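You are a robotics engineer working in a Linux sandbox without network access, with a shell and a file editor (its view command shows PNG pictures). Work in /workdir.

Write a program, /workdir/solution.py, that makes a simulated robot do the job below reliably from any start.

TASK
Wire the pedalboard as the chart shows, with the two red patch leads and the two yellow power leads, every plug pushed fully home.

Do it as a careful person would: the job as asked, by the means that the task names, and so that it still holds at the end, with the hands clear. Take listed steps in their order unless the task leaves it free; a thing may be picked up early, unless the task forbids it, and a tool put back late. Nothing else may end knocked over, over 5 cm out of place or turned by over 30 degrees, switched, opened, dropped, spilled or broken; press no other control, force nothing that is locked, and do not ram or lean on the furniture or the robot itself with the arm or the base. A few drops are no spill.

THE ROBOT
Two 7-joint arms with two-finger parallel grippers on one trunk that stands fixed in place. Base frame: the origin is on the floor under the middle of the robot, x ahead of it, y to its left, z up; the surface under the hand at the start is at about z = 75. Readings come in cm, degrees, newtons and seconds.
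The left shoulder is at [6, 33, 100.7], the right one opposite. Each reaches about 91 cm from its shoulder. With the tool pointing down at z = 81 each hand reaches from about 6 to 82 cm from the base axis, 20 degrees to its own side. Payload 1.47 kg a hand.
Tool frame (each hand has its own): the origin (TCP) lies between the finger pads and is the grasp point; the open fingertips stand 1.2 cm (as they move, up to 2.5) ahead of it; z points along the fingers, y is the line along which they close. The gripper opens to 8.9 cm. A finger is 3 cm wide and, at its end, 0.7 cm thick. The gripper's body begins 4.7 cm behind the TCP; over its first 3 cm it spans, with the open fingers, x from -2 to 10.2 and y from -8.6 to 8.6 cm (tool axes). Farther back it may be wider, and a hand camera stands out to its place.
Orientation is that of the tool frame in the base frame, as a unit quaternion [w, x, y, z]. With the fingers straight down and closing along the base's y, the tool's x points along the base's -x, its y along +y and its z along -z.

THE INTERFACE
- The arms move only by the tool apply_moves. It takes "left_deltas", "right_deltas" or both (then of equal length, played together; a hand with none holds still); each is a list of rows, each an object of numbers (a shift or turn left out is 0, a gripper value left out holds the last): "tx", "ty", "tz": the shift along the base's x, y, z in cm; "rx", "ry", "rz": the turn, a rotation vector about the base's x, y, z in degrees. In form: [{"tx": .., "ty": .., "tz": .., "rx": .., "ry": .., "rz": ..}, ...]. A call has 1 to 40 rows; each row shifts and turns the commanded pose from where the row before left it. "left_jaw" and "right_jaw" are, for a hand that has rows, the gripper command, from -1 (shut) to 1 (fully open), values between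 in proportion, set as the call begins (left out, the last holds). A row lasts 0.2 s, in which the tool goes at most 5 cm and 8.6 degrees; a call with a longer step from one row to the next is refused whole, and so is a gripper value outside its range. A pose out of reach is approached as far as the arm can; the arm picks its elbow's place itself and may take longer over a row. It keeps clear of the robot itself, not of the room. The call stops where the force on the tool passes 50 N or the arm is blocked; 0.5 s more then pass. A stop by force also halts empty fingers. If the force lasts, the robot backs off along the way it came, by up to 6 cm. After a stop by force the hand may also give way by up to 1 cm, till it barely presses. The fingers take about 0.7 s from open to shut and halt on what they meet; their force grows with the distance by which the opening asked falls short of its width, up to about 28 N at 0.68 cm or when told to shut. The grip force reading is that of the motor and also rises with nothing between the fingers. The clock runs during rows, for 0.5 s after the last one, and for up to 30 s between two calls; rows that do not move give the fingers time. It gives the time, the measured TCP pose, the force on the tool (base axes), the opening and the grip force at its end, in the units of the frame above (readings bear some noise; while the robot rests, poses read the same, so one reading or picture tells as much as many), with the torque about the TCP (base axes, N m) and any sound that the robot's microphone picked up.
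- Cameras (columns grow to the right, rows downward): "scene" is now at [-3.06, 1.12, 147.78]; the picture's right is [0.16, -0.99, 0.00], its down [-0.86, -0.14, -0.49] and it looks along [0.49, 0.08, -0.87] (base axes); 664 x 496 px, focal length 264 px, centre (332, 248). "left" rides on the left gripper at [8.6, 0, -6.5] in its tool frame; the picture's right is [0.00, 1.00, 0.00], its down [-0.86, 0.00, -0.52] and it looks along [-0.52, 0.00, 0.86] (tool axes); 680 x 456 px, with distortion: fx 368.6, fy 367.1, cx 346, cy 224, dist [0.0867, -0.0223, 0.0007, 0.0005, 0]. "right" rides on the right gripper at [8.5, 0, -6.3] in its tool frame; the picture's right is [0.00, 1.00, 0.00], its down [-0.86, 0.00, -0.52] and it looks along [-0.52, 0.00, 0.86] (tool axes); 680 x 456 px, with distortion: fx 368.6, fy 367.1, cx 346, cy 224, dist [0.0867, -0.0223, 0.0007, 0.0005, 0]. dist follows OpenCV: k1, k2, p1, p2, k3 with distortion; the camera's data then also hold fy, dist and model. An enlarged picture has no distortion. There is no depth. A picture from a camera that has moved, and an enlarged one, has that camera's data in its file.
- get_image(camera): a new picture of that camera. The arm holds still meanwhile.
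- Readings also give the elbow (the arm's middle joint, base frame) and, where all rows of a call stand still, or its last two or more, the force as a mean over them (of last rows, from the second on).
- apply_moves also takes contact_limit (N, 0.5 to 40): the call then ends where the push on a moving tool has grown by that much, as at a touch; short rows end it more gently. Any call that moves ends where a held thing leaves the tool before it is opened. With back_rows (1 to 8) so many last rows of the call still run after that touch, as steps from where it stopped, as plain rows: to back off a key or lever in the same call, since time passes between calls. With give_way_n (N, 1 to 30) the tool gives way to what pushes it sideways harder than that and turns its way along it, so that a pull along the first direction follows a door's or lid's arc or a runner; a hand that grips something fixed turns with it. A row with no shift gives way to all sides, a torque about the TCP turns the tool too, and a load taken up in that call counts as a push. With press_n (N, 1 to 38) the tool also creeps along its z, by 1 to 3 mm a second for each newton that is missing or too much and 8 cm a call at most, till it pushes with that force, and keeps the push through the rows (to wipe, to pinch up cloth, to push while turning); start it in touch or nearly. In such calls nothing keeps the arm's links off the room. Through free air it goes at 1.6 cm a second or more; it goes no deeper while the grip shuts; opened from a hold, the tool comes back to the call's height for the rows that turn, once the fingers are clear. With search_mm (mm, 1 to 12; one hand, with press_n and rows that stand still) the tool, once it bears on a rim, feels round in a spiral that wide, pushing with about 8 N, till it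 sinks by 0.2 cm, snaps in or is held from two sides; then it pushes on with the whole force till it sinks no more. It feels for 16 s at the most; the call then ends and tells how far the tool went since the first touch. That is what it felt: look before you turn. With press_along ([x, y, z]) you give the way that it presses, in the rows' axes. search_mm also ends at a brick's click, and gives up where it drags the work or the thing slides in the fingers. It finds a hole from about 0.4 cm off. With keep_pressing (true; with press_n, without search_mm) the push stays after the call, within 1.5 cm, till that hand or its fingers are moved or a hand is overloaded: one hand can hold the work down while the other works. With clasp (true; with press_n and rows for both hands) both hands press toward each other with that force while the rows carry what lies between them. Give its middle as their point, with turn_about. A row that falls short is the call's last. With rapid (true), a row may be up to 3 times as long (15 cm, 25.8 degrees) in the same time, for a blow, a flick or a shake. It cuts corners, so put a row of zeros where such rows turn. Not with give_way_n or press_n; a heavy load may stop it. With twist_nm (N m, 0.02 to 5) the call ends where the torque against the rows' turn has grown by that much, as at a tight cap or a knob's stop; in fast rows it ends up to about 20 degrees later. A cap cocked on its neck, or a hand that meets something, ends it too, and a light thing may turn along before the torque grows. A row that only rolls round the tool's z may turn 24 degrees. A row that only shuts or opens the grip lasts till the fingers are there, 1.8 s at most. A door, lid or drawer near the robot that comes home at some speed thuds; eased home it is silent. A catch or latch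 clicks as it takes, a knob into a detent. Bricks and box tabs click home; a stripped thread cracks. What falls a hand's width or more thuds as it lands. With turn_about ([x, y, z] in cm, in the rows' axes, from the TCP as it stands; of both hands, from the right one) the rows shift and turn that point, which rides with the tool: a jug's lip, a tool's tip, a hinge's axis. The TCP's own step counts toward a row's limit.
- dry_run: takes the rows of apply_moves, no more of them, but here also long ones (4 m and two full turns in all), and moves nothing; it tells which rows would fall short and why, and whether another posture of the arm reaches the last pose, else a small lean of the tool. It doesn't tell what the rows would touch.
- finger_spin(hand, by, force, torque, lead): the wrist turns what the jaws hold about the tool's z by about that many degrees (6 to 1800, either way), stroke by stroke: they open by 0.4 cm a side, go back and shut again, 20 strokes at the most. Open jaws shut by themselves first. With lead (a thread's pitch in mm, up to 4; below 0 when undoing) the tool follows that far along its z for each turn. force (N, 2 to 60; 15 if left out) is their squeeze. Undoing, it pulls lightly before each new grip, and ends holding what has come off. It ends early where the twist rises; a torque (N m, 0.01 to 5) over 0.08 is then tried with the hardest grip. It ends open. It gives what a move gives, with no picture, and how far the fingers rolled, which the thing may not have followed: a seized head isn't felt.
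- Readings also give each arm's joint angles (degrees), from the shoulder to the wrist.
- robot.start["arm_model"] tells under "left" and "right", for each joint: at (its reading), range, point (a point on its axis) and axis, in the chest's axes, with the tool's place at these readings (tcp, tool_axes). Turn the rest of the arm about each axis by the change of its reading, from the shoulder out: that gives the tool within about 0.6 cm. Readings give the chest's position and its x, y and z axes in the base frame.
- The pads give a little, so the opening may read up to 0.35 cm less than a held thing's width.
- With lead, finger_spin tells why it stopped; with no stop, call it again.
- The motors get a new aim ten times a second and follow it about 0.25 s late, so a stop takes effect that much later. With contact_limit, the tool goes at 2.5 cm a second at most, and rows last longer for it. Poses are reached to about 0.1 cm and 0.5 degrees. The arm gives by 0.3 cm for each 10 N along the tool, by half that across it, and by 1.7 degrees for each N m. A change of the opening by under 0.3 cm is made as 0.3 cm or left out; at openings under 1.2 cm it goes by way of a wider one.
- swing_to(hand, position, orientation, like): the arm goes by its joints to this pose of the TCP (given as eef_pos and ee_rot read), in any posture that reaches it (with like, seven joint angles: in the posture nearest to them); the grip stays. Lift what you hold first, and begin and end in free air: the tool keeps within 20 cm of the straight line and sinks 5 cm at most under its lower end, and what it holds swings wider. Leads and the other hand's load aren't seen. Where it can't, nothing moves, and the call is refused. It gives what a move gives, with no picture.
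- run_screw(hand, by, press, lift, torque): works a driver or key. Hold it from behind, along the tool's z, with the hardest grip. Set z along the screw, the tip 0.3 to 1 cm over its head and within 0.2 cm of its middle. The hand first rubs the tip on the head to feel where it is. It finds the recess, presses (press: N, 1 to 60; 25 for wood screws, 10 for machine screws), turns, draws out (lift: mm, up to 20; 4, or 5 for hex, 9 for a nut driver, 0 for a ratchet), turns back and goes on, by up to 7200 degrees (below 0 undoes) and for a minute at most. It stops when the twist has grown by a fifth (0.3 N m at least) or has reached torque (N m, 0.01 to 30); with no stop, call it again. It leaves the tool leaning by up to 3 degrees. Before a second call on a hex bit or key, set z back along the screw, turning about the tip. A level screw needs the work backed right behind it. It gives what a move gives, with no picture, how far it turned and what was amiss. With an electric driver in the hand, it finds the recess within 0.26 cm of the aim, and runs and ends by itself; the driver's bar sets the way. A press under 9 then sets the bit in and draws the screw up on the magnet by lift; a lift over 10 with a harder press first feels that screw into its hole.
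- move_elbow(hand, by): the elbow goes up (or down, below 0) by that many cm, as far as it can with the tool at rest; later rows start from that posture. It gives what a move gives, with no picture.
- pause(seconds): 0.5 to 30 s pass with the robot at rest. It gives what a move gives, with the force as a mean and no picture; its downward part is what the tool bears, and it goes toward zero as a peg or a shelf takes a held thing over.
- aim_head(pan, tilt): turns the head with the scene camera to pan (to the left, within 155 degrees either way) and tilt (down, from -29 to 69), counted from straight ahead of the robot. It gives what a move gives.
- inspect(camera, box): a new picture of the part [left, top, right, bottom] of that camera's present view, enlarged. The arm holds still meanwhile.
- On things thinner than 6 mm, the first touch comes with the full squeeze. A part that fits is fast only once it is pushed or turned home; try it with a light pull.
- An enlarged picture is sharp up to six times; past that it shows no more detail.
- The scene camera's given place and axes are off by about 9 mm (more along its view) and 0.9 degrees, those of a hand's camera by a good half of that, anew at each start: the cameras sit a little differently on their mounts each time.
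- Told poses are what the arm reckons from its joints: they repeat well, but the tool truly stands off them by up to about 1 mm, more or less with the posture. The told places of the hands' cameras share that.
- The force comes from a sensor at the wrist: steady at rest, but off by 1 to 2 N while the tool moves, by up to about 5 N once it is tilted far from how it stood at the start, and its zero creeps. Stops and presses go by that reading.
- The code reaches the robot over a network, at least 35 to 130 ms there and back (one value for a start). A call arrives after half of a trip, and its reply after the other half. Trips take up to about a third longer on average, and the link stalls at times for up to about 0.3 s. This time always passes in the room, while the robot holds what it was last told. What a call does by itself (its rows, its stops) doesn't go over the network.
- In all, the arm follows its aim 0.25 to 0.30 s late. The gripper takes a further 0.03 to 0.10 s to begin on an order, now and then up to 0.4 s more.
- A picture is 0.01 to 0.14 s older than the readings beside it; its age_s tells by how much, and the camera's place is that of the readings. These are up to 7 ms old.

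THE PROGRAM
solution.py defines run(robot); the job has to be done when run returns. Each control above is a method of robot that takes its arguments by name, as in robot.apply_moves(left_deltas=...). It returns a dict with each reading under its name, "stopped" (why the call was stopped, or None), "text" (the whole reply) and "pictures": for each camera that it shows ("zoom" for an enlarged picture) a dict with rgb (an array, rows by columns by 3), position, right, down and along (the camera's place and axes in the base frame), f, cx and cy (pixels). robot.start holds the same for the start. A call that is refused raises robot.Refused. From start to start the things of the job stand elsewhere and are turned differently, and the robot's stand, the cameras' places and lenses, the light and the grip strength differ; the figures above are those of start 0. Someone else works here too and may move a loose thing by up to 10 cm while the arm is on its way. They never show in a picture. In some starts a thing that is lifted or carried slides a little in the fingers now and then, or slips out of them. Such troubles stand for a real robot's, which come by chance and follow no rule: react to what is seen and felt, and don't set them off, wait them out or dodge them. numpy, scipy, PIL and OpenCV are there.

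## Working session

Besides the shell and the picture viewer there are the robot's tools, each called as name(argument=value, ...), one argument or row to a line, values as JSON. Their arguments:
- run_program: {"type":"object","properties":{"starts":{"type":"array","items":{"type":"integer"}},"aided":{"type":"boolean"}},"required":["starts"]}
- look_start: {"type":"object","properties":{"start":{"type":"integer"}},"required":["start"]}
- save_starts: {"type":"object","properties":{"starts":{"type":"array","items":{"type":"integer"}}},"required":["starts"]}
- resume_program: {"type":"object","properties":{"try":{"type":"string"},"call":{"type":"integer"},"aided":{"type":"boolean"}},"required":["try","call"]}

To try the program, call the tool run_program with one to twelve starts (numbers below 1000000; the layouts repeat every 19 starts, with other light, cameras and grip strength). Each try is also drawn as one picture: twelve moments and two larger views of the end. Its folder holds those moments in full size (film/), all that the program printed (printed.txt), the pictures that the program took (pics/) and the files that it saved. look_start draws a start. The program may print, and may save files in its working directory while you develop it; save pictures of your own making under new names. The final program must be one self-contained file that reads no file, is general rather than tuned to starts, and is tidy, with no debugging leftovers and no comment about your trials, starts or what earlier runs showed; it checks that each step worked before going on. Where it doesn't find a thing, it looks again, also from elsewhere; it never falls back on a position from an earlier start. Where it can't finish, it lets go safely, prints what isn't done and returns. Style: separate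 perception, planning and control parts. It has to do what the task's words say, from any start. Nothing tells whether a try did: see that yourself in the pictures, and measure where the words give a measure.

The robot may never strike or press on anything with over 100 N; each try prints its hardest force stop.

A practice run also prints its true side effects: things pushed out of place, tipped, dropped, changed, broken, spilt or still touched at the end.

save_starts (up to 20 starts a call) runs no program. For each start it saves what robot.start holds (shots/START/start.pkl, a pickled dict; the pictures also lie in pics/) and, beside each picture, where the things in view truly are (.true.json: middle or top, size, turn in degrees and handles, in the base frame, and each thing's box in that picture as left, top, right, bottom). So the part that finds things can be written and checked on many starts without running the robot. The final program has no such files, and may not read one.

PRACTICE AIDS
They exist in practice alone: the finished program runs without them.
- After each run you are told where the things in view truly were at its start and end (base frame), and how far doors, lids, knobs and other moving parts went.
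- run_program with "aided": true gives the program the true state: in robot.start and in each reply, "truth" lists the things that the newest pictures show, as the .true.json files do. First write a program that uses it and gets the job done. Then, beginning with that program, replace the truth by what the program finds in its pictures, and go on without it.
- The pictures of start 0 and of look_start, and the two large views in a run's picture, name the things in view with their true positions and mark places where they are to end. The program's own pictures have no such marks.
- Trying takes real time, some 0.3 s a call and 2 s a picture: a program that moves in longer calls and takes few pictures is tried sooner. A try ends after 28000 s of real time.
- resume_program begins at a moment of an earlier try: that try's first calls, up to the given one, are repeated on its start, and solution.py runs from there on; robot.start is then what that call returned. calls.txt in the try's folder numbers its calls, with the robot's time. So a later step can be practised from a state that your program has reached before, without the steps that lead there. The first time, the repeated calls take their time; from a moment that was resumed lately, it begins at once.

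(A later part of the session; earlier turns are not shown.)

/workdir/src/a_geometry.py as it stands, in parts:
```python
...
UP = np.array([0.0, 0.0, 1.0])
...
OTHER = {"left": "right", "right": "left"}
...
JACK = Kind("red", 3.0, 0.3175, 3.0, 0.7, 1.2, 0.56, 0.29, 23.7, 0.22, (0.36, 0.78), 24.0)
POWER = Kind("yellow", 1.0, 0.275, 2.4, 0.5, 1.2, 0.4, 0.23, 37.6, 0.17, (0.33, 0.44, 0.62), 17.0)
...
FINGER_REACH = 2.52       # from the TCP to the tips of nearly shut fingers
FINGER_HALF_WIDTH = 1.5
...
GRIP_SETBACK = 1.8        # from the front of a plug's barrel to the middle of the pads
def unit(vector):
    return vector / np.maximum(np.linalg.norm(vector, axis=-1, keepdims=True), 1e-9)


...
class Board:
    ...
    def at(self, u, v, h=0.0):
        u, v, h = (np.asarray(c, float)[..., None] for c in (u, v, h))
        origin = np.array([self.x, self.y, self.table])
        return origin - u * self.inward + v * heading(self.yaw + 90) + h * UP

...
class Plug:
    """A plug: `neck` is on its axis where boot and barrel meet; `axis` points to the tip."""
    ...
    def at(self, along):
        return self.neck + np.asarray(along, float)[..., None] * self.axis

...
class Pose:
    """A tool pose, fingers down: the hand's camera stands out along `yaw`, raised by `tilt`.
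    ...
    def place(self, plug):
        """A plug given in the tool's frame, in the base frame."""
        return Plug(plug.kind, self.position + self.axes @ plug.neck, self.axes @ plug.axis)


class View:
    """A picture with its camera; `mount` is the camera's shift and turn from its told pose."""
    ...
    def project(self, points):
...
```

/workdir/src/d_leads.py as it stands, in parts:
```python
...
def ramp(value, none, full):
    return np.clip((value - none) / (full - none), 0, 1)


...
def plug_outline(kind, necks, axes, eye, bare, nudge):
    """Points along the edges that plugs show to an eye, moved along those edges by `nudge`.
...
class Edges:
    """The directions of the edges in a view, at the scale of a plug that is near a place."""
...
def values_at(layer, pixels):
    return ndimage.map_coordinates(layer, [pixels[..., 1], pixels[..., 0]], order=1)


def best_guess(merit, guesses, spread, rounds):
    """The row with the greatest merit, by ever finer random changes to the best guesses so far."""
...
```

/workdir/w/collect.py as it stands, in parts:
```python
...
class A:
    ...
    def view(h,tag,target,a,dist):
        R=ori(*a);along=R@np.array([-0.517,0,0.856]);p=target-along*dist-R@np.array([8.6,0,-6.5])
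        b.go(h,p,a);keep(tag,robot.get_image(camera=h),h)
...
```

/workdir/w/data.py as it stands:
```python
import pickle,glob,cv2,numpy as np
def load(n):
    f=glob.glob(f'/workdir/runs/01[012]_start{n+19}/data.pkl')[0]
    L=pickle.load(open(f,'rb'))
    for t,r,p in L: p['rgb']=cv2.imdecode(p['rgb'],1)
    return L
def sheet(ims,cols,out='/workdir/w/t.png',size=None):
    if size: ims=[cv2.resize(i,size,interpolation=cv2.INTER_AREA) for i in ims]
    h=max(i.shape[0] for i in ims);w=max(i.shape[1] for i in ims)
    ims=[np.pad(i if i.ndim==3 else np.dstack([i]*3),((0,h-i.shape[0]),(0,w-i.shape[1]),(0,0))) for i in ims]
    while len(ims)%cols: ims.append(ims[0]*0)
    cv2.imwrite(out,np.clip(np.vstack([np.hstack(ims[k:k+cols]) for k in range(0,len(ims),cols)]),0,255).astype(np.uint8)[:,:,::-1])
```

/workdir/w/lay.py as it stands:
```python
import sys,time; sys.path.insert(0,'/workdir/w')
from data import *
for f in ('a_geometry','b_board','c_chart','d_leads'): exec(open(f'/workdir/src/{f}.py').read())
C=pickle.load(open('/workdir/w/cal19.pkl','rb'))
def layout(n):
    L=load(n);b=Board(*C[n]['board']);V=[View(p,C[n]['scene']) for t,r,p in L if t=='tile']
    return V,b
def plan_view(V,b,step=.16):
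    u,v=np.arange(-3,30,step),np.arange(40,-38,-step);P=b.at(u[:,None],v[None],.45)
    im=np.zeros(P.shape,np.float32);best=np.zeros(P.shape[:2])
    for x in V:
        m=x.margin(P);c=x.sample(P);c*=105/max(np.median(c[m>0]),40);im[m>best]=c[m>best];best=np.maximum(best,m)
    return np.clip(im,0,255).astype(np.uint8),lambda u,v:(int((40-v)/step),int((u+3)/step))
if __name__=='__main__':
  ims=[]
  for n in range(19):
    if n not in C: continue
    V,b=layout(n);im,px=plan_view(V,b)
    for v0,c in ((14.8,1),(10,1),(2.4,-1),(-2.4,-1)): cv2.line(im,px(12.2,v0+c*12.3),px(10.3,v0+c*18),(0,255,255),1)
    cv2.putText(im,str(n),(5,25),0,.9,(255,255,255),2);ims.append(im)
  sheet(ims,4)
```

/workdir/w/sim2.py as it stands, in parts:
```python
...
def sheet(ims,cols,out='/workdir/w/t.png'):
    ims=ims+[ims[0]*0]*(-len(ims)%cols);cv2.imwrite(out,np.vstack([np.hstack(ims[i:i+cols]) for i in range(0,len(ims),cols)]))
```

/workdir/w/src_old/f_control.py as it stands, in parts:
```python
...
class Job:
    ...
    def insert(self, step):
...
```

```bash
cd /workdir && ls w/; cat w/hv.py | head -50
```

```text
after_reds.sh
cal.py
cal19.pkl
cal2.py
cal3.py
cam.py
coarse.py
collect.py
crops.py
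d1.py
d2.py
d3.py
d_leads_038.py
data.py
debug.py
det.py
diag1.py
diag2.py
diag3.py
exp1.py
exp_L.py
exp_hang.py
exp_pinch.py
h1.py
h2.py
h3.py
h4.py
he.py
hv.py
ik.py
ik2.py
kin.py
lay.png
lay.py
left.png
lg.sh
lgs.sh
lib0.py
lib1.py
m0.png
m1.png
m2.png
m3.png
m4.png
mkres.py
mont.py
p1.py
p2.py
p3.py
q1.py
q2.py
q3.py
q4.py
r1.txt
r2.txt
rest.py
resume.py
right.png
roll.py
s1.py
s2.py
s3.py
s4.py
s5.py
sim.py
sim2.py
src_018
src_020
src_021
src_022
src_027
src_028
src_030
src_032
src_033
src_039
src_old
t.png
t1.py
t2.png
t2.py
t3.py
t4.py
t5.py
t6.py
t7.py
t8.py
t9.py
t_left.png
t_right.png
tile.py
tp.py
v0_0.png
v0_1.png
v1_0.png
v2_0.png
v2_1.png
v3_0.png
vp.py
zl.py
import sys; sys.path.insert(0,'/workdir/w')
from lay import *
import re,glob
def hload(f):
    d=pickle.load(open(f,'rb'))
    for p in d['pics']: p['rgb']=cv2.imdecode(p['rgb'],1)
    V=[View(d['pics'][0],d['mounts'][d['hand']]),View(d['pics'][1],d['mounts']['scene'])]
    n=int(f[-6:-4]);m=re.search(r'hang %d .*\] (\d+) \S+s\n'%n,open(f.rsplit('/',1)[0]+'/log.txt').read())
    return V,d['place'],None if d['true'] is None else d['true']-1.1*UP,m and int(m[1])
def crop(v,c,r=3.6,n=220):
    z=unit(c-v.position);x=unit(np.cross(z,UP));y=np.cross(z,x);g=np.linspace(-r,r,n)
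    P=c+g[None,:,None]*x+g[:,None,None]*y;im=np.ascontiguousarray(np.clip(v.sample(P)*1.3,0,255).astype(np.uint8))
    def px(q):
        q=v.position+(q-v.position)*((c-v.position)@z)/((q-v.position)@z);return (int(((q-c)@x+r)/2/r*n),int(((q-c)@y+r)/2/r*n))
    return im,px
def tile(f,plug=None):
    V,place,c,t=hload(f);out=[]
    for v in V:
        im,px=crop(v,c+1.1*UP);cv2.circle(im,px(c),2,(0,255,0),-1)
        if plug: cv2.line(im,px(plug.neck),px(plug.tip),(0,255,255),1);cv2.circle(im,px(plug.neck),2,(255,0,255),-1)
        out.append(im)
    im=np.concatenate(out,1);cv2.putText(im,f[-19:-4].replace('/hang',' ')+' t%s'%t,(3,14),0,.45,(255,255,255),1);return im
if __name__=='__main__':
    ims=[]
    for f in sys.argv[1:]:
        V,place,c,t=hload(f);ims.append(tile(f,hanging_plug(V,place)))
    sheet(ims,3)
```

```bash
cd /workdir && cat w/lay.py; cat w/h4.py; cat > w/hd.py <<'E'
import sys; sys.path.insert(0,'/workdir/w')
from lay import *
K={'red':JACK,'yellow':POWER}
def dload(f):
    d=pickle.load(open(f,'rb'));d['side']['rgb']=cv2.imdecode(d['side']['rgb'],1)
    v=View(d['side'],d['mounts'][OTHER[d['hand']]]);pose=Pose(*d['pose']);e=Plug(K[d['e'][0]],d['e'][1],d['e'][2])
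    return v,d['offset'],pose,e,d['truth']
def draw(f,fit=None):
    v,off,pose,e,T=dload(f);r,s=(fit or held_plug)(v,off,pose,e);im=np.clip(v.rgb*1.4,0,255).astype(np.uint8).copy()
    for p,c in((e,(0,120,255)),(r,(0,255,255))):
        w=pose.place(p)
        for q in v.project(plug_outline(p.kind,w.neck[None],w.axis[None],v.position,False,0.))[0]+off: cv2.circle(im,tuple(map(int,q)),2,c,-1)
    if T: cv2.circle(im,tuple(map(int,v.project(np.array(T['centre']))+off)),4,(0,255,0),-1)
    im=cv2.resize(im,(440,330));cv2.putText(im,f[5:].replace('_start',' ').replace('/held',' ')[:-4]+' s%.2f'%s,(3,14),0,.5,(255,255,255),1);return im
if __name__=='__main__': sheet([draw(f) for f in sys.argv[1:]],3)
E
python3 w/hd.py runs/040_start273/held0{5,7,6}.pkl runs/039_start230/held{07,08,09}.pkl; grep -n "def sheet" -A6 w/*.py | head -20
```

```text
import sys,time; sys.path.insert(0,'/workdir/w')
from data import *
for f in ('a_geometry','b_board','c_chart','d_leads'): exec(open(f'/workdir/src/{f}.py').read())
C=pickle.load(open('/workdir/w/cal19.pkl','rb'))
def layout(n):
    L=load(n);b=Board(*C[n]['board']);V=[View(p,C[n]['scene']) for t,r,p in L if t=='tile']
    return V,b
def plan_view(V,b,step=.16):
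    u,v=np.arange(-3,30,step),np.arange(40,-38,-step);P=b.at(u[:,None],v[None],.45)
    im=np.zeros(P.shape,np.float32);best=np.zeros(P.shape[:2])
    for x in V:
        m=x.margin(P);c=x.sample(P);c*=105/max(np.median(c[m>0]),40);im[m>best]=c[m>best];best=np.maximum(best,m)
    return np.clip(im,0,255).astype(np.uint8),lambda u,v:(int((40-v)/step),int((u+3)/step))
if __name__=='__main__':
  ims=[]
  for n in range(19):
    if n not in C: continue
    V,b=layout(n);im,px=plan_view(V,b)
    for v0,c in ((14.8,1),(10,1),(2.4,-1),(-2.4,-1)): cv2.line(im,px(12.2,v0+c*12.3),px(10.3,v0+c*18),(0,255,255),1)
    cv2.putText(im,str(n),(5,25),0,.9,(255,255,255),2);ims.append(im)
  sheet(ims,4)
import sys,time; sys.path.insert(0,'w')
from sim2 import *
def far(l,b):
    p,a=l.ax(b);return '(%.1f,%.1f,%d|h%.1f p%d)'%(-100*p[0],100*p[1],np.degrees(np.arctan2(a[1],a[0])),100*p[2],np.degrees(np.arcsin(a[2])))
def wait(l,t): mujoco.mj_step(l.m,l.d,int(t/.002));l.log.append(l.shape())
ims=[]
for k in (dict(tc=.02,imp=1,cone='pyramidal'),dict(tc=.01,imp=1,cone='elliptic'),dict(tc=.02,imp=10,cone='elliptic')):
  for EI,mp in ((1e-4,.006),(2e-4,.006),(1e-4,.003),(4e-4,.006)):
    print(k,EI,mp)
    l=Lead(18.7,-8,90,EI=EI,mp=mp,mu=.8,**k); l.hold(15.7,-6.2,90)
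    l.go([15.7,-6.2,15.5,90],[18,-34,15.5,-60],speed=3); s=[far(l,'p1')]
    for i in range(2): wait(l,10); s.append(far(l,'p1'))
    print('  N',*s); ims.append(draw(l.log,'N'))
    l=Lead(18.7,-8,90,EI=EI,mp=mp,mu=.8,**k); l.hold(15.7,-6.2,90)
    l.go([15.7,-6.2,15.5,90],[16,-3,30,0],[16,6,38.5,-90],speed=5); s=[far(l,'p1')];l.log=l.log[-1:];l.go([16,6,31.5,-90],[16,-23.5,15.5,-90],speed=3); s+=[far(l,'p1')]
    for i in range(2): wait(l,10); s.append(far(l,'p1'))
    print('  H',*s); ims.append(draw(l.log,'H'))
sheet(ims,6)
w/data.py:7:def sheet(ims,cols,out='/workdir/w/t.png',size=None):
w/data.py-8-    if size: ims=[cv2.resize(i,size,interpolation=cv2.INTER_AREA) for i in ims]
w/data.py-9-    h=max(i.shape[0] for i in ims);w=max(i.shape[1] for i in ims)
w/data.py-10-    ims=[np.pad(i if i.ndim==3 else np.dstack([i]*3),((0,h-i.shape[0]),(0,w-i.shape[1]),(0,0))) for i in ims]
w/data.py-11-    while len(ims)%cols: ims.append(ims[0]*0)
w/data.py-12-    cv2.imwrite(out,np.clip(np.vstack([np.hstack(ims[k:k+cols]) for k in range(0,len(ims),cols)]),0,255).astype(np.uint8)[:,:,::-1])
--
w/sim2.py:62:def sheet(ims,cols,out='/workdir/w/t.png'):
w/sim2.py-63-    ims=ims+[ims[0]*0]*(-len(ims)%cols);cv2.imwrite(out,np.vstack([np.hstack(ims[i:i+cols]) for i in range(0,len(ims),cols)]))
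```

View /workdir/w/t.png

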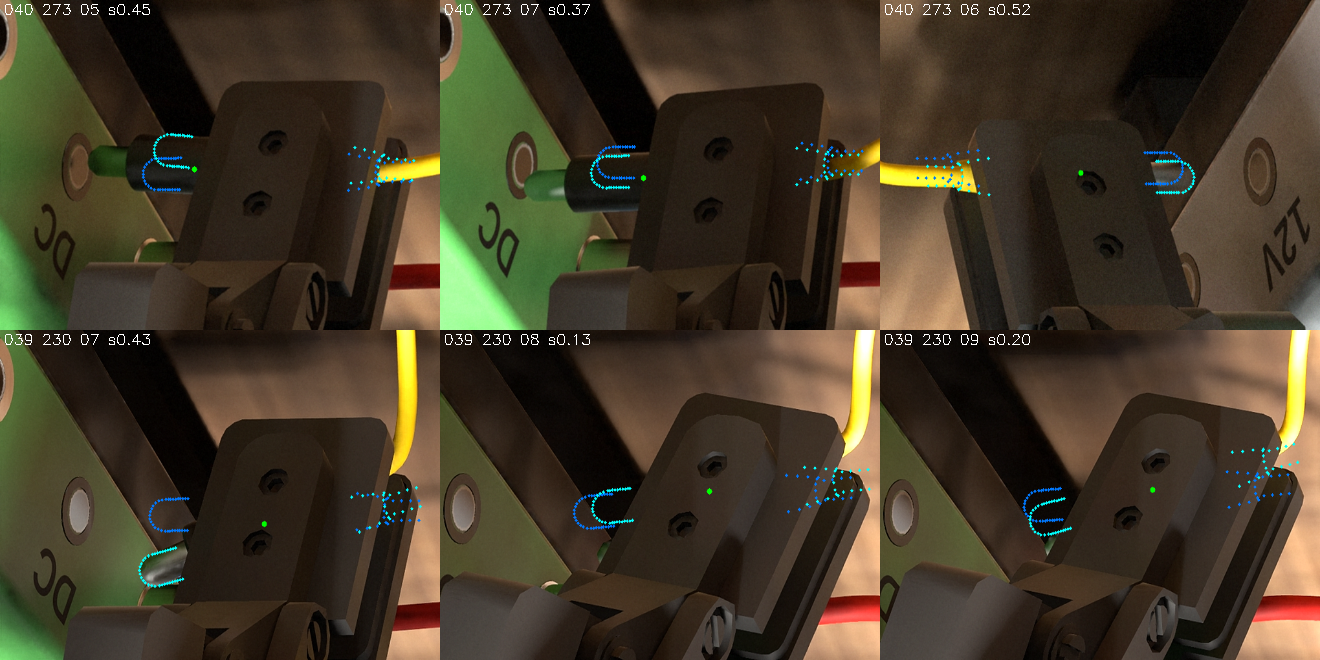

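```bash
cd /workdir && cat > w/hq.py <<'E'
import sys; sys.path.insert(0,'/workdir/w')
from hd import *
import glob
from multiprocessing import Pool
def err(f,fit):
    v,off,pose,e,T=dload(f)
    if not T or 'tilt' not in T: return None
    def one(r):
        w=pose.place(r);c=(w.tip+w.tail)/2;d=np.array(T['centre'])-c
        up=unit(UP-(UP@w.axis)*w.axis);pitch=np.degrees(np.arcsin(w.axis[2]))
        return [d@w.axis,d@up,(90-T['tilt'])-pitch]
    r,s=fit(v,off,pose,e)
    return [e.kind is JACK,s,*one(r),*one(e)]
def job(a):
    try: return err(a,FIT[0])
    except Exception as x: return None
FIT=[held_plug]
def evaluate(fit,files):
    FIT[0]=fit
    with Pool(2) as p: R=p.map(job,files,8)
    F=[f for f,r in zip(files,R) if r];R=np.array([r for r in R if r],float);return F,R
def report(F,R,show=12):
    for k,n in((1,'jack'),(0,'power')):
        r=R[R[:,0]==k];moved=(abs(r[:,5]-np.median(r[:,5]))>.4)|(abs(r[:,6])>.4)|(abs(r[:,7])>8)
        for m,l in((~moved,'still'),(moved,'moved')):
            x=r[m]
            if len(x): print(n,l,len(x),'s p1/10/50',np.percentile(x[:,1],[1,10,50]).round(2),'med',np.median(x[:,2:5],0).round(2),'p90',np.percentile(abs(x[:,2:5]),90,axis=0).round(2),'bad',int(((abs(x[:,2])>.5)|(abs(x[:,3])>.35)|(abs(x[:,4])>8)).sum()))
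    bad=np.maximum.reduce([abs(R[:,2])/.5,abs(R[:,3])/.35,abs(R[:,4])/8]);o=[i for i in np.argsort(-bad) if bad[i]>1][:show]
    for i in o: print(F[i][5:],R[i].round(2))
    return [F[i] for i in o]
if __name__=='__main__':
    np.set_printoptions(precision=2,suppress=True,linewidth=200)
    files=sorted(glob.glob('runs/0[234][0-9]_*/held*.pkl'));t=time.time()
    F,R=evaluate(held_plug,files);print(len(files),len(F),time.time()-t);report(F,R,25);pickle.dump((F,R),open('w/hq_old.pkl','wb'))
E
python3 w/hq.py
```

```text
854 854 94.32016849517822
jack still 381 s p1/10/50 [0.66 0.72 0.8 ] med [-0.01 -0.02 -0.13] p90 [0.1  0.11 2.12] bad 4
jack moved 11 s p1/10/50 [0.26 0.28 0.72] med [-0.08 -0.06 -3.94] p90 [ 2.07  0.29 18.53] bad 8
power still 413 s p1/10/50 [0.4  0.48 0.58] med [-0.   -0.03  0.16] p90 [0.12 0.11 4.45] bad 13
power moved 49 s p1/10/50 [0.14 0.21 0.39] med [ 0.07 -0.03  8.5 ] p90 [ 1.02  1.54 45.62] bad 44
027_start192/held01.pkl [  1.     0.28   0.1   -0.89 -69.89   0.01  -0.28 -43.27]
022_start156/held08.pkl [ 0.    0.49 -1.67  2.49 22.16 -0.74  0.39 20.15]
038_start154/held10.pkl [ 0.    0.39  0.09 -0.04 56.36 -0.16 -0.52 27.77]
038_start230/held08.pkl [ 0.    0.39 -0.18 -0.07 55.   -0.37 -0.86 31.94]
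032_start240/held02.pkl [ 1.    0.3  -3.23 -0.29  7.65 -2.25 -0.    0.08]
038_start230/held05.pkl [ 0.    0.31  0.75 -0.16 51.52  1.01 -0.45 28.42]
039_start230/held15.pkl [  0.     0.24  -0.77  -0.68 -51.07  -0.21  -0.28 -34.43]
039_start230/held09.pkl [  0.     0.2   -0.09   0.04 -46.15  -0.23  -0.07 -34.68]
038_start154/held12.pkl [ 0.    0.34  0.39  1.18 45.49 -0.63 -0.94 42.18]
039_start230/held14.pkl [  0.     0.2   -0.54  -0.91 -45.1   -0.18  -0.28 -34.44]
039_start230/held07.pkl [  0.     0.43  -0.03  -0.24 -44.61  -0.01   0.3  -28.22]
038_start230/held07.pkl [ 0.    0.29  0.8  -0.1  42.19  0.95 -0.42 24.94]
038_start249/held05.pkl [ 0.    0.44  0.48  1.79 26.97 -0.69 -0.45 28.34]
039_start230/held13.pkl [  0.     0.15  -0.16  -0.15 -38.77  -0.18  -0.17 -34.32]
038_start249/held07.pkl [ 0.    0.28  1.35  1.66 27.48  0.48  1.77 29.15]
038_start192/held06.pkl [ 0.    0.27 -0.3  -0.87 37.74 -0.4  -0.77 29.35]
038_start154/held05.pkl [ 0.    0.39  0.96  1.58 32.68 -0.34 -0.7  27.01]
032_start230/held08.pkl [ 0.    0.42  0.16 -0.02 35.9  -0.7   0.26 16.34]
028_start210/held03.pkl [  0.     0.41   0.69   1.56 -10.22   0.48   0.72  -5.7 ]
039_start230/held08.pkl [  0.     0.13   0.09  -0.01 -35.59  -0.24  -0.11 -34.79]
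038_start230/held11.pkl [ 0.    0.29  0.69 -0.01 35.08  1.28 -0.31 21.31]
038_start154/held07.pkl [ 0.    0.28  1.83  1.53 22.25  0.9   1.62 24.13]
038_start230/held13.pkl [ 0.    0.3   0.73 -0.07 34.81  1.29 -0.34 19.97]
038_start154/held09.pkl [ 0.    0.21 -0.34 -1.1  34.81 -0.31 -0.69 29.79]
038_start230/held10.pkl [ 0.    0.28  0.2   0.49 34.44 -0.33 -0.88 25.82]
```

```bash
cd /workdir && sed -i "s/(90-T\['tilt'\])-pitch/(T['tilt']-90)-pitch/" w/hq.py && cat > w/hn.py <<'E'
import sys; sys.path.insert(0,'/workdir/w')
from hq import *
import hd,lay
PAR=dict(base=0.15,prior=0.03,cable=1.2,thick=0.9,norm=40,pitch=9.)
def outline2(kind, necks, axes, eye, nudge):
    necks, axes = necks[:, None], axes[:, None]
    ball = kind.barrel + kind.shaft - kind.shaft_radius
    side = unit(np.cross(axes, necks - eye))
    forward = unit(np.cross(necks + ball * axes - eye, side))
    def flanks(start, end, radii, count):
        share = np.linspace(0, 1, count)[:, None] + nudge
        middle = necks + (start + share * (end - start)) * axes
        radius = radii[0] + share * (radii[1] - radii[0])
        return [middle + radius * side, middle - radius * side]
    def arc(along, radius, middle, spread, count):
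        angle = np.radians(np.linspace(-spread, spread, count))[:, None] + nudge
        return [necks + along * axes + radius * (np.cos(angle) * middle + np.sin(angle) * side)]
    near = np.cross(axes, side)
    parts = (flanks(kind.barrel + 0.2, ball, [kind.shaft_radius] * 2, 9)
             + arc(ball, kind.shaft_radius, forward, 75, 13)
             + flanks(0.1, kind.barrel - 0.1, [kind.radius] * 2, 12)
             + arc(kind.barrel, kind.radius, near, 70, 7)
             + arc(0.0, kind.boot_radius, near, 70, 5)
             + flanks(-0.1, -kind.boot, (kind.boot_radius, kind.boot_end), 7)
             + arc(-kind.boot, kind.boot_end, near, 60, 5)
             + flanks(-kind.boot - 0.1, -kind.boot - PAR['cable'], [kind.cable_radius] * 2, 6))
    return np.concatenate(parts, axis=1)
def shown(points, eye, pose, radius):
    points, eye = (points - pose.position) @ pose.axes, (eye - pose.position) @ pose.axes
    rays = unit(eye - points)
    out = 1.0
    for y in np.sign(eye[1]) * (radius + np.array([0.0, PAR['thick']])):
        x, _, z = np.moveaxis(points + rays * ((y - points[..., 1:2]) / rays[..., 1:2]), -1, 0)
        out = np.minimum(out, ramp(np.maximum(abs(x) - FINGER_HALF_WIDTH, z - FINGER_REACH), 0.0, 0.15))
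    return out
def held2(view, offset, pose, expected):
    kind, edges = expected.kind, Edges(view, pose.position, offset)
    lever, play = kind.barrel - GRIP_SETBACK, np.array([0.6, 0.45, PAR['pitch']])
    def plugs(changes):
        axes = Rotation.from_euler("y", changes[:, 2:], degrees=True).apply(expected.axis)
        return expected.at(lever) + changes[:, [0, 0, 1]] * [1, 0, 1] - lever * axes, axes
    def strength(changes):
        necks, axes = plugs(changes)
        necks, axes = pose.position + necks @ pose.axes.T, axes @ pose.axes.T
        P,Q=(outline2(kind, necks, axes, view.position, n) for n in (0.0, 0.02))
        here, on = view.project(P)+offset, view.project(Q)+offset
        angle = 2 * np.arctan2(on[..., 0] - here[..., 0], here[..., 1] - on[..., 1])
        m = values_at(edges.even, here) * np.cos(angle) + values_at(edges.odd, here) * np.sin(angle)
        w = shown(P, view.position, pose, kind.radius)
        return ((m - PAR['base']) * w).sum(1) / np.sqrt(PAR['norm']*np.maximum(w.sum(1),PAR['norm'])) + PAR['base']
    def merit(changes):
        return strength(changes) - PAR['prior'] * np.log1p(((changes / (0.5 * play)) ** 2).sum(1))
    random = np.random.default_rng(0)
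    guesses = random.normal(size=(7000, 3)) * play * random.uniform(0.2, 1.6, (7000, 1))
    best = best_guess(merit, guesses, 0.2 * play, 6)
    (neck,), (axis,) = plugs(best)
    return Plug(kind, neck, axis), strength(best)[0]
if __name__=='__main__':
    np.set_printoptions(precision=2,suppress=True,linewidth=200)
    F0,R0=pickle.load(open('w/hq_old.pkl','rb'))
    if not sys.argv[1:]:
        F,R=evaluate(held_plug,F0);pickle.dump((F,R),open('w/hq_old.pkl','wb'));report(F,R,0)
        t=time.time();F,R=evaluate(held2,F0);print(time.time()-t);o=report(F,R,30);pickle.dump((F,R),open('w/hq_new.pkl','wb'))
        sheet([draw(f,held2) for f in o[:12]],4)
E
python3 w/hn.py
```

```text
jack still 380 s p1/10/50 [0.66 0.72 0.8 ] med [-0.   -0.02 -0.05] p90 [0.1  0.11 0.58] bad 0
jack moved 12 s p1/10/50 [0.26 0.28 0.73] med [-0.07 -0.06 -0.28] p90 [1.99 0.29 7.48] bad 5
power still 413 s p1/10/50 [0.4  0.48 0.58] med [-0.   -0.03  0.13] p90 [0.12 0.11 0.72] bad 1
power moved 49 s p1/10/50 [0.14 0.21 0.39] med [ 0.07 -0.03  0.12] p90 [ 1.02  1.54 26.41] bad 29
142.58439993858337
jack still 380 s p1/10/50 [0.75 0.83 0.92] med [-0.   -0.02 -0.08] p90 [0.11 0.11 0.59] bad 0
jack moved 12 s p1/10/50 [0.26 0.31 0.79] med [-0.05 -0.03 -0.33] p90 [2.01 0.25 7.76] bad 4
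power still 413 s p1/10/50 [0.5  0.61 0.72] med [-0.01 -0.03  0.05] p90 [0.11 0.11 0.76] bad 0
power moved 49 s p1/10/50 [0.15 0.28 0.52] med [ 0.03 -0.05 -0.07] p90 [ 0.5   0.88 26.86] bad 14
039_start230/held13.pkl [ 0.    0.29  0.37 -2.2  34.51 -0.18 -0.17 25.68]
039_start230/held15.pkl [ 0.    0.27  0.53 -2.16 38.55 -0.21 -0.28 25.57]
039_start230/held09.pkl [ 0.    0.26  0.42 -1.95 37.31 -0.23 -0.07 25.32]
027_start192/held01.pkl [ 1.    0.26  0.69 -1.49 43.95  0.01 -0.28 42.73]
038_start154/held14.pkl [  0.     0.17   0.53   1.28 -40.26   0.4    1.25 -38.31]
032_start240/held02.pkl [ 1.    0.33 -2.13  0.05 -7.87 -2.25 -0.    0.08]
027_start202/held04.pkl [ 1.    0.32 -2.01  0.07 -6.03 -2.   -0.06 -0.37]
022_start164/held04.pkl [ 1.    0.3  -1.96  0.08 -6.71 -2.05 -0.05  0.41]
039_start230/held08.pkl [ 0.    0.16 -0.26  0.22 28.8  -0.24 -0.11 25.21]
028_start218/held03.pkl [ 0.    0.32  0.61  1.16 13.24  0.61  1.04 12.28]
022_start156/held05.pkl [ 0.    0.41  0.07 -0.8  26.37  0.07 -0.61 26.08]
039_start230/held14.pkl [ 0.    0.14 -0.17 -0.14 23.81 -0.18 -0.28 25.56]
038_start249/held07.pkl [  0.     0.38   0.13   0.   -21.4    0.48   1.77 -28.85]
038_start154/held07.pkl [  0.     0.33   0.35  -0.02 -15.55   0.9    1.62 -23.87]
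038_start230/held06.pkl [ 0.    0.46  0.97 -0.05  1.12  1.27 -0.23 -2.11]
032_start230/held07.pkl [  0.     0.5   -0.49  -0.52  -7.94  -0.63   0.31 -15.01]
038_start230/held05.pkl [  0.     0.38   0.73  -0.14  -4.74   1.01  -0.45 -27.58]
038_start230/held08.pkl [  0.     0.46  -0.11  -0.43  -1.54  -0.37  -0.86 -32.06]
```

View /workdir/w/t.png

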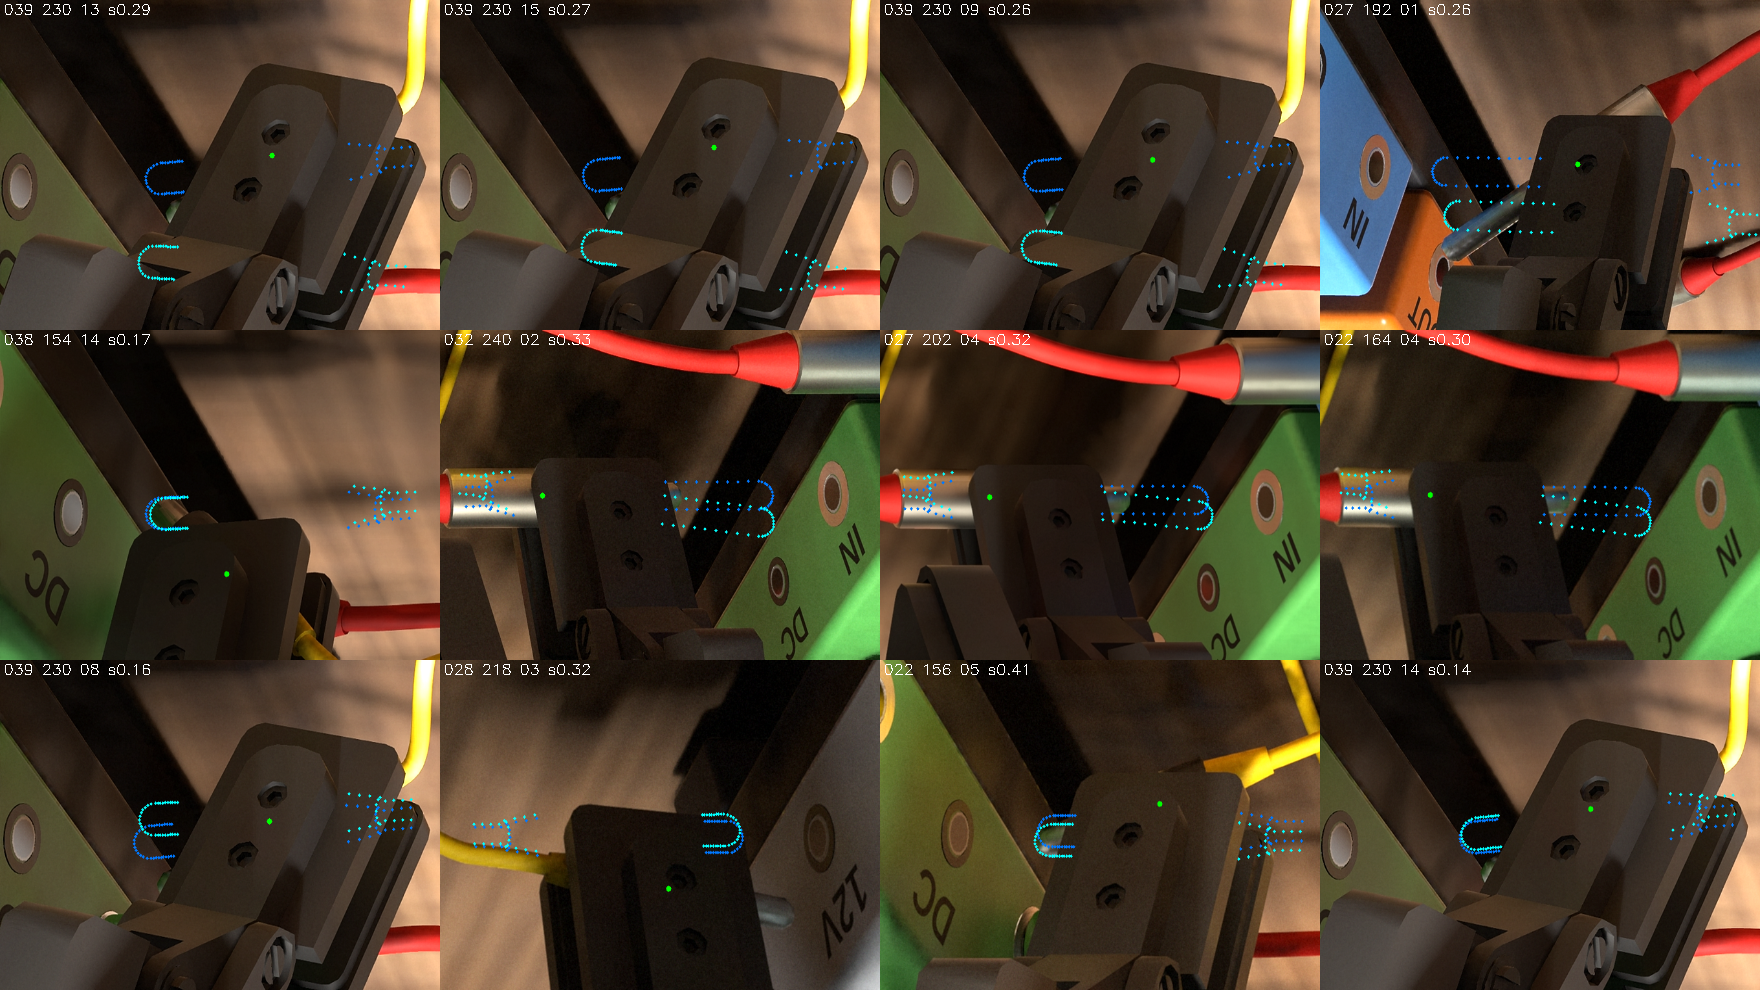

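```bash
cd /workdir && python3 - <<'E'
s=open('w/hn.py').read()
s=s.replace("guesses = random.normal(size=(7000, 3)) * play * random.uniform(0.2, 1.6, (7000, 1))","guesses = np.clip(random.laplace(size=(PAR['n'], 3)) * PAR['sc'], -4, 4) * play")
s=s.replace("PAR=dict(","PAR=dict(n=16000,sc=1.2,sep=1,")
s=s.replace("PAR['prior'] * np.log1p(((changes / (0.5 * play)) ** 2).sum(1))","PAR['prior'] * (np.log1p((changes / (0.5 * play)) ** 2).sum(1)*0.7 if PAR['sep'] else np.log1p(((changes / (0.5 * play)) ** 2).sum(1)))")
s+='''    else:
        moved=(abs(R0[:,5])>.4)|(abs(R0[:,6])>.4)|(abs(R0[:,7])>8);weak=np.argsort(np.where(moved,9,R0[:,1]))[:40]
        files=[F0[i] for i in np.r_[np.nonzero(moved)[0],weak]];base=dict(PAR)
        for a in sys.argv[1:]:
            PAR.update(base);PAR.update(eval('dict(%s)'%a));t=time.time();F,R=evaluate(held2,files)
            bad=np.maximum.reduce([abs(R[:,2])/.5,abs(R[:,3])/.35,abs(R[:,4])/8])>1
            print(a,'%.2fs'%((time.time()-t)*2/len(F)),'bad',bad.sum(),'of',len(F),'s bad',np.sort(R[bad,1]).round(2),'s good',np.sort(R[~bad,1])[:8].round(2))
        o=report(F,R,12);sheet([draw(f,held2) for f in o[:8]],4)
'''
open('w/hn.py','w').write(s)
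E
python3 w/hn.py sep=0 sc=1.6 pitch=12 prior=0.02 cable=0.6 base=0.25 base=0.05 sep=1
```

```text
sep=0 0.74s bad 14 of 122 s bad [0.23 0.25 0.29 0.29 0.3  0.32 0.33 0.33 0.38 0.4  0.41 0.46 0.51 0.61] s good [0.02 0.45 0.47 0.47 0.48 0.48 0.5  0.5 ]
sc=1.6 0.70s bad 13 of 122 s bad [0.14 0.16 0.18 0.22 0.23 0.24 0.33 0.33 0.38 0.46 0.48 0.51 0.61] s good [0.45 0.47 0.47 0.48 0.5  0.5  0.5  0.51]
pitch=12 0.73s bad 15 of 122 s bad [0.14 0.3  0.32 0.33 0.33 0.41 0.41 0.42 0.43 0.45 0.45 0.46 0.48 0.51 0.61] s good [0.45 0.47 0.47 0.48 0.5  0.5  0.5  0.51]
prior=0.02 0.72s bad 15 of 122 s bad [0.14 0.2  0.24 0.25 0.27 0.33 0.33 0.33 0.38 0.4  0.41 0.46 0.48 0.51 0.61] s good [0.45 0.47 0.47 0.48 0.49 0.49 0.5  0.51]
cable=0.6 0.70s bad 13 of 122 s bad [0.15 0.19 0.19 0.21 0.31 0.31 0.32 0.33 0.38 0.44 0.47 0.51 0.58] s good [0.44 0.45 0.47 0.51 0.51 0.51 0.53 0.54]
base=0.25 0.66s bad 14 of 122 s bad [0.23 0.26 0.27 0.28 0.28 0.31 0.34 0.4  0.41 0.45 0.45 0.48 0.5  0.64] s good [0.26 0.4  0.44 0.48 0.49 0.49 0.5  0.5 ]
base=0.05 0.65s bad 16 of 122 s bad [0.18 0.23 0.23 0.26 0.31 0.34 0.34 0.36 0.38 0.41 0.43 0.46 0.47 0.49 0.51 0.58] s good [0.01 0.42 0.48 0.49 0.49 0.5  0.5  0.51]
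sep=1 0.61s bad 14 of 122 s bad [0.14 0.18 0.22 0.22 0.23 0.24 0.33 0.33 0.37 0.38 0.47 0.48 0.51 0.61] s good [0.43 0.45 0.47 0.47 0.48 0.49 0.5  0.51]
jack still 22 s p1/10/50 [0.74 0.75 0.83] med [ 0.02 -0.04 -0.25] p90 [0.1  0.15 0.53] bad 0
jack moved 10 s p1/10/50 [0.34 0.42 0.66] med [-0.04 -0.05  0.28] p90 [0.33 0.27 4.78] bad 1
power still 40 s p1/10/50 [0.27 0.51 0.62] med [-0.01 -0.03  0.07] p90 [0.08 0.09 0.86] bad 1
power moved 50 s p1/10/50 [0.2  0.32 0.61] med [-0.   -0.03 -0.01] p90 [ 0.28  0.63 25.41] bad 12
038_start154/held07.pkl [  0.     0.38   0.53   3.53 -25.96   0.9    1.62 -23.87]
028_start227/held04.pkl [ 0.    0.14 -2.57 -0.    0.27  0.01  0.    0.24]
038_start154/held14.pkl [  0.     0.33   0.59  -0.51 -38.79   0.4    1.25 -38.31]
032_start240/held02.pkl [ 1.    0.33 -2.13  0.05 -7.88 -2.25 -0.    0.08]
039_start230/held14.pkl [ 0.    0.24  0.15  0.76 33.22 -0.18 -0.28 25.56]
039_start230/held09.pkl [ 0.    0.22  0.1   0.89 31.63 -0.23 -0.07 25.32]
039_start230/held15.pkl [ 0.    0.23  0.17  0.66 30.57 -0.21 -0.28 25.57]
039_start230/held13.pkl [ 0.    0.22  0.15  1.07 25.35 -0.18 -0.17 25.68]
039_start230/held08.pkl [ 0.    0.18 -0.26  0.42 24.53 -0.24 -0.11 25.21]
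038_start249/held07.pkl [  0.     0.37   0.12  -0.1  -24.33   0.48   1.77 -28.85]
038_start230/held06.pkl [ 0.    0.47  0.93 -0.04 -0.55  1.27 -0.23 -2.11]
032_start230/held08.pkl [  0.     0.48  -0.57  -0.62  -8.96  -0.7    0.26 -15.66]
```

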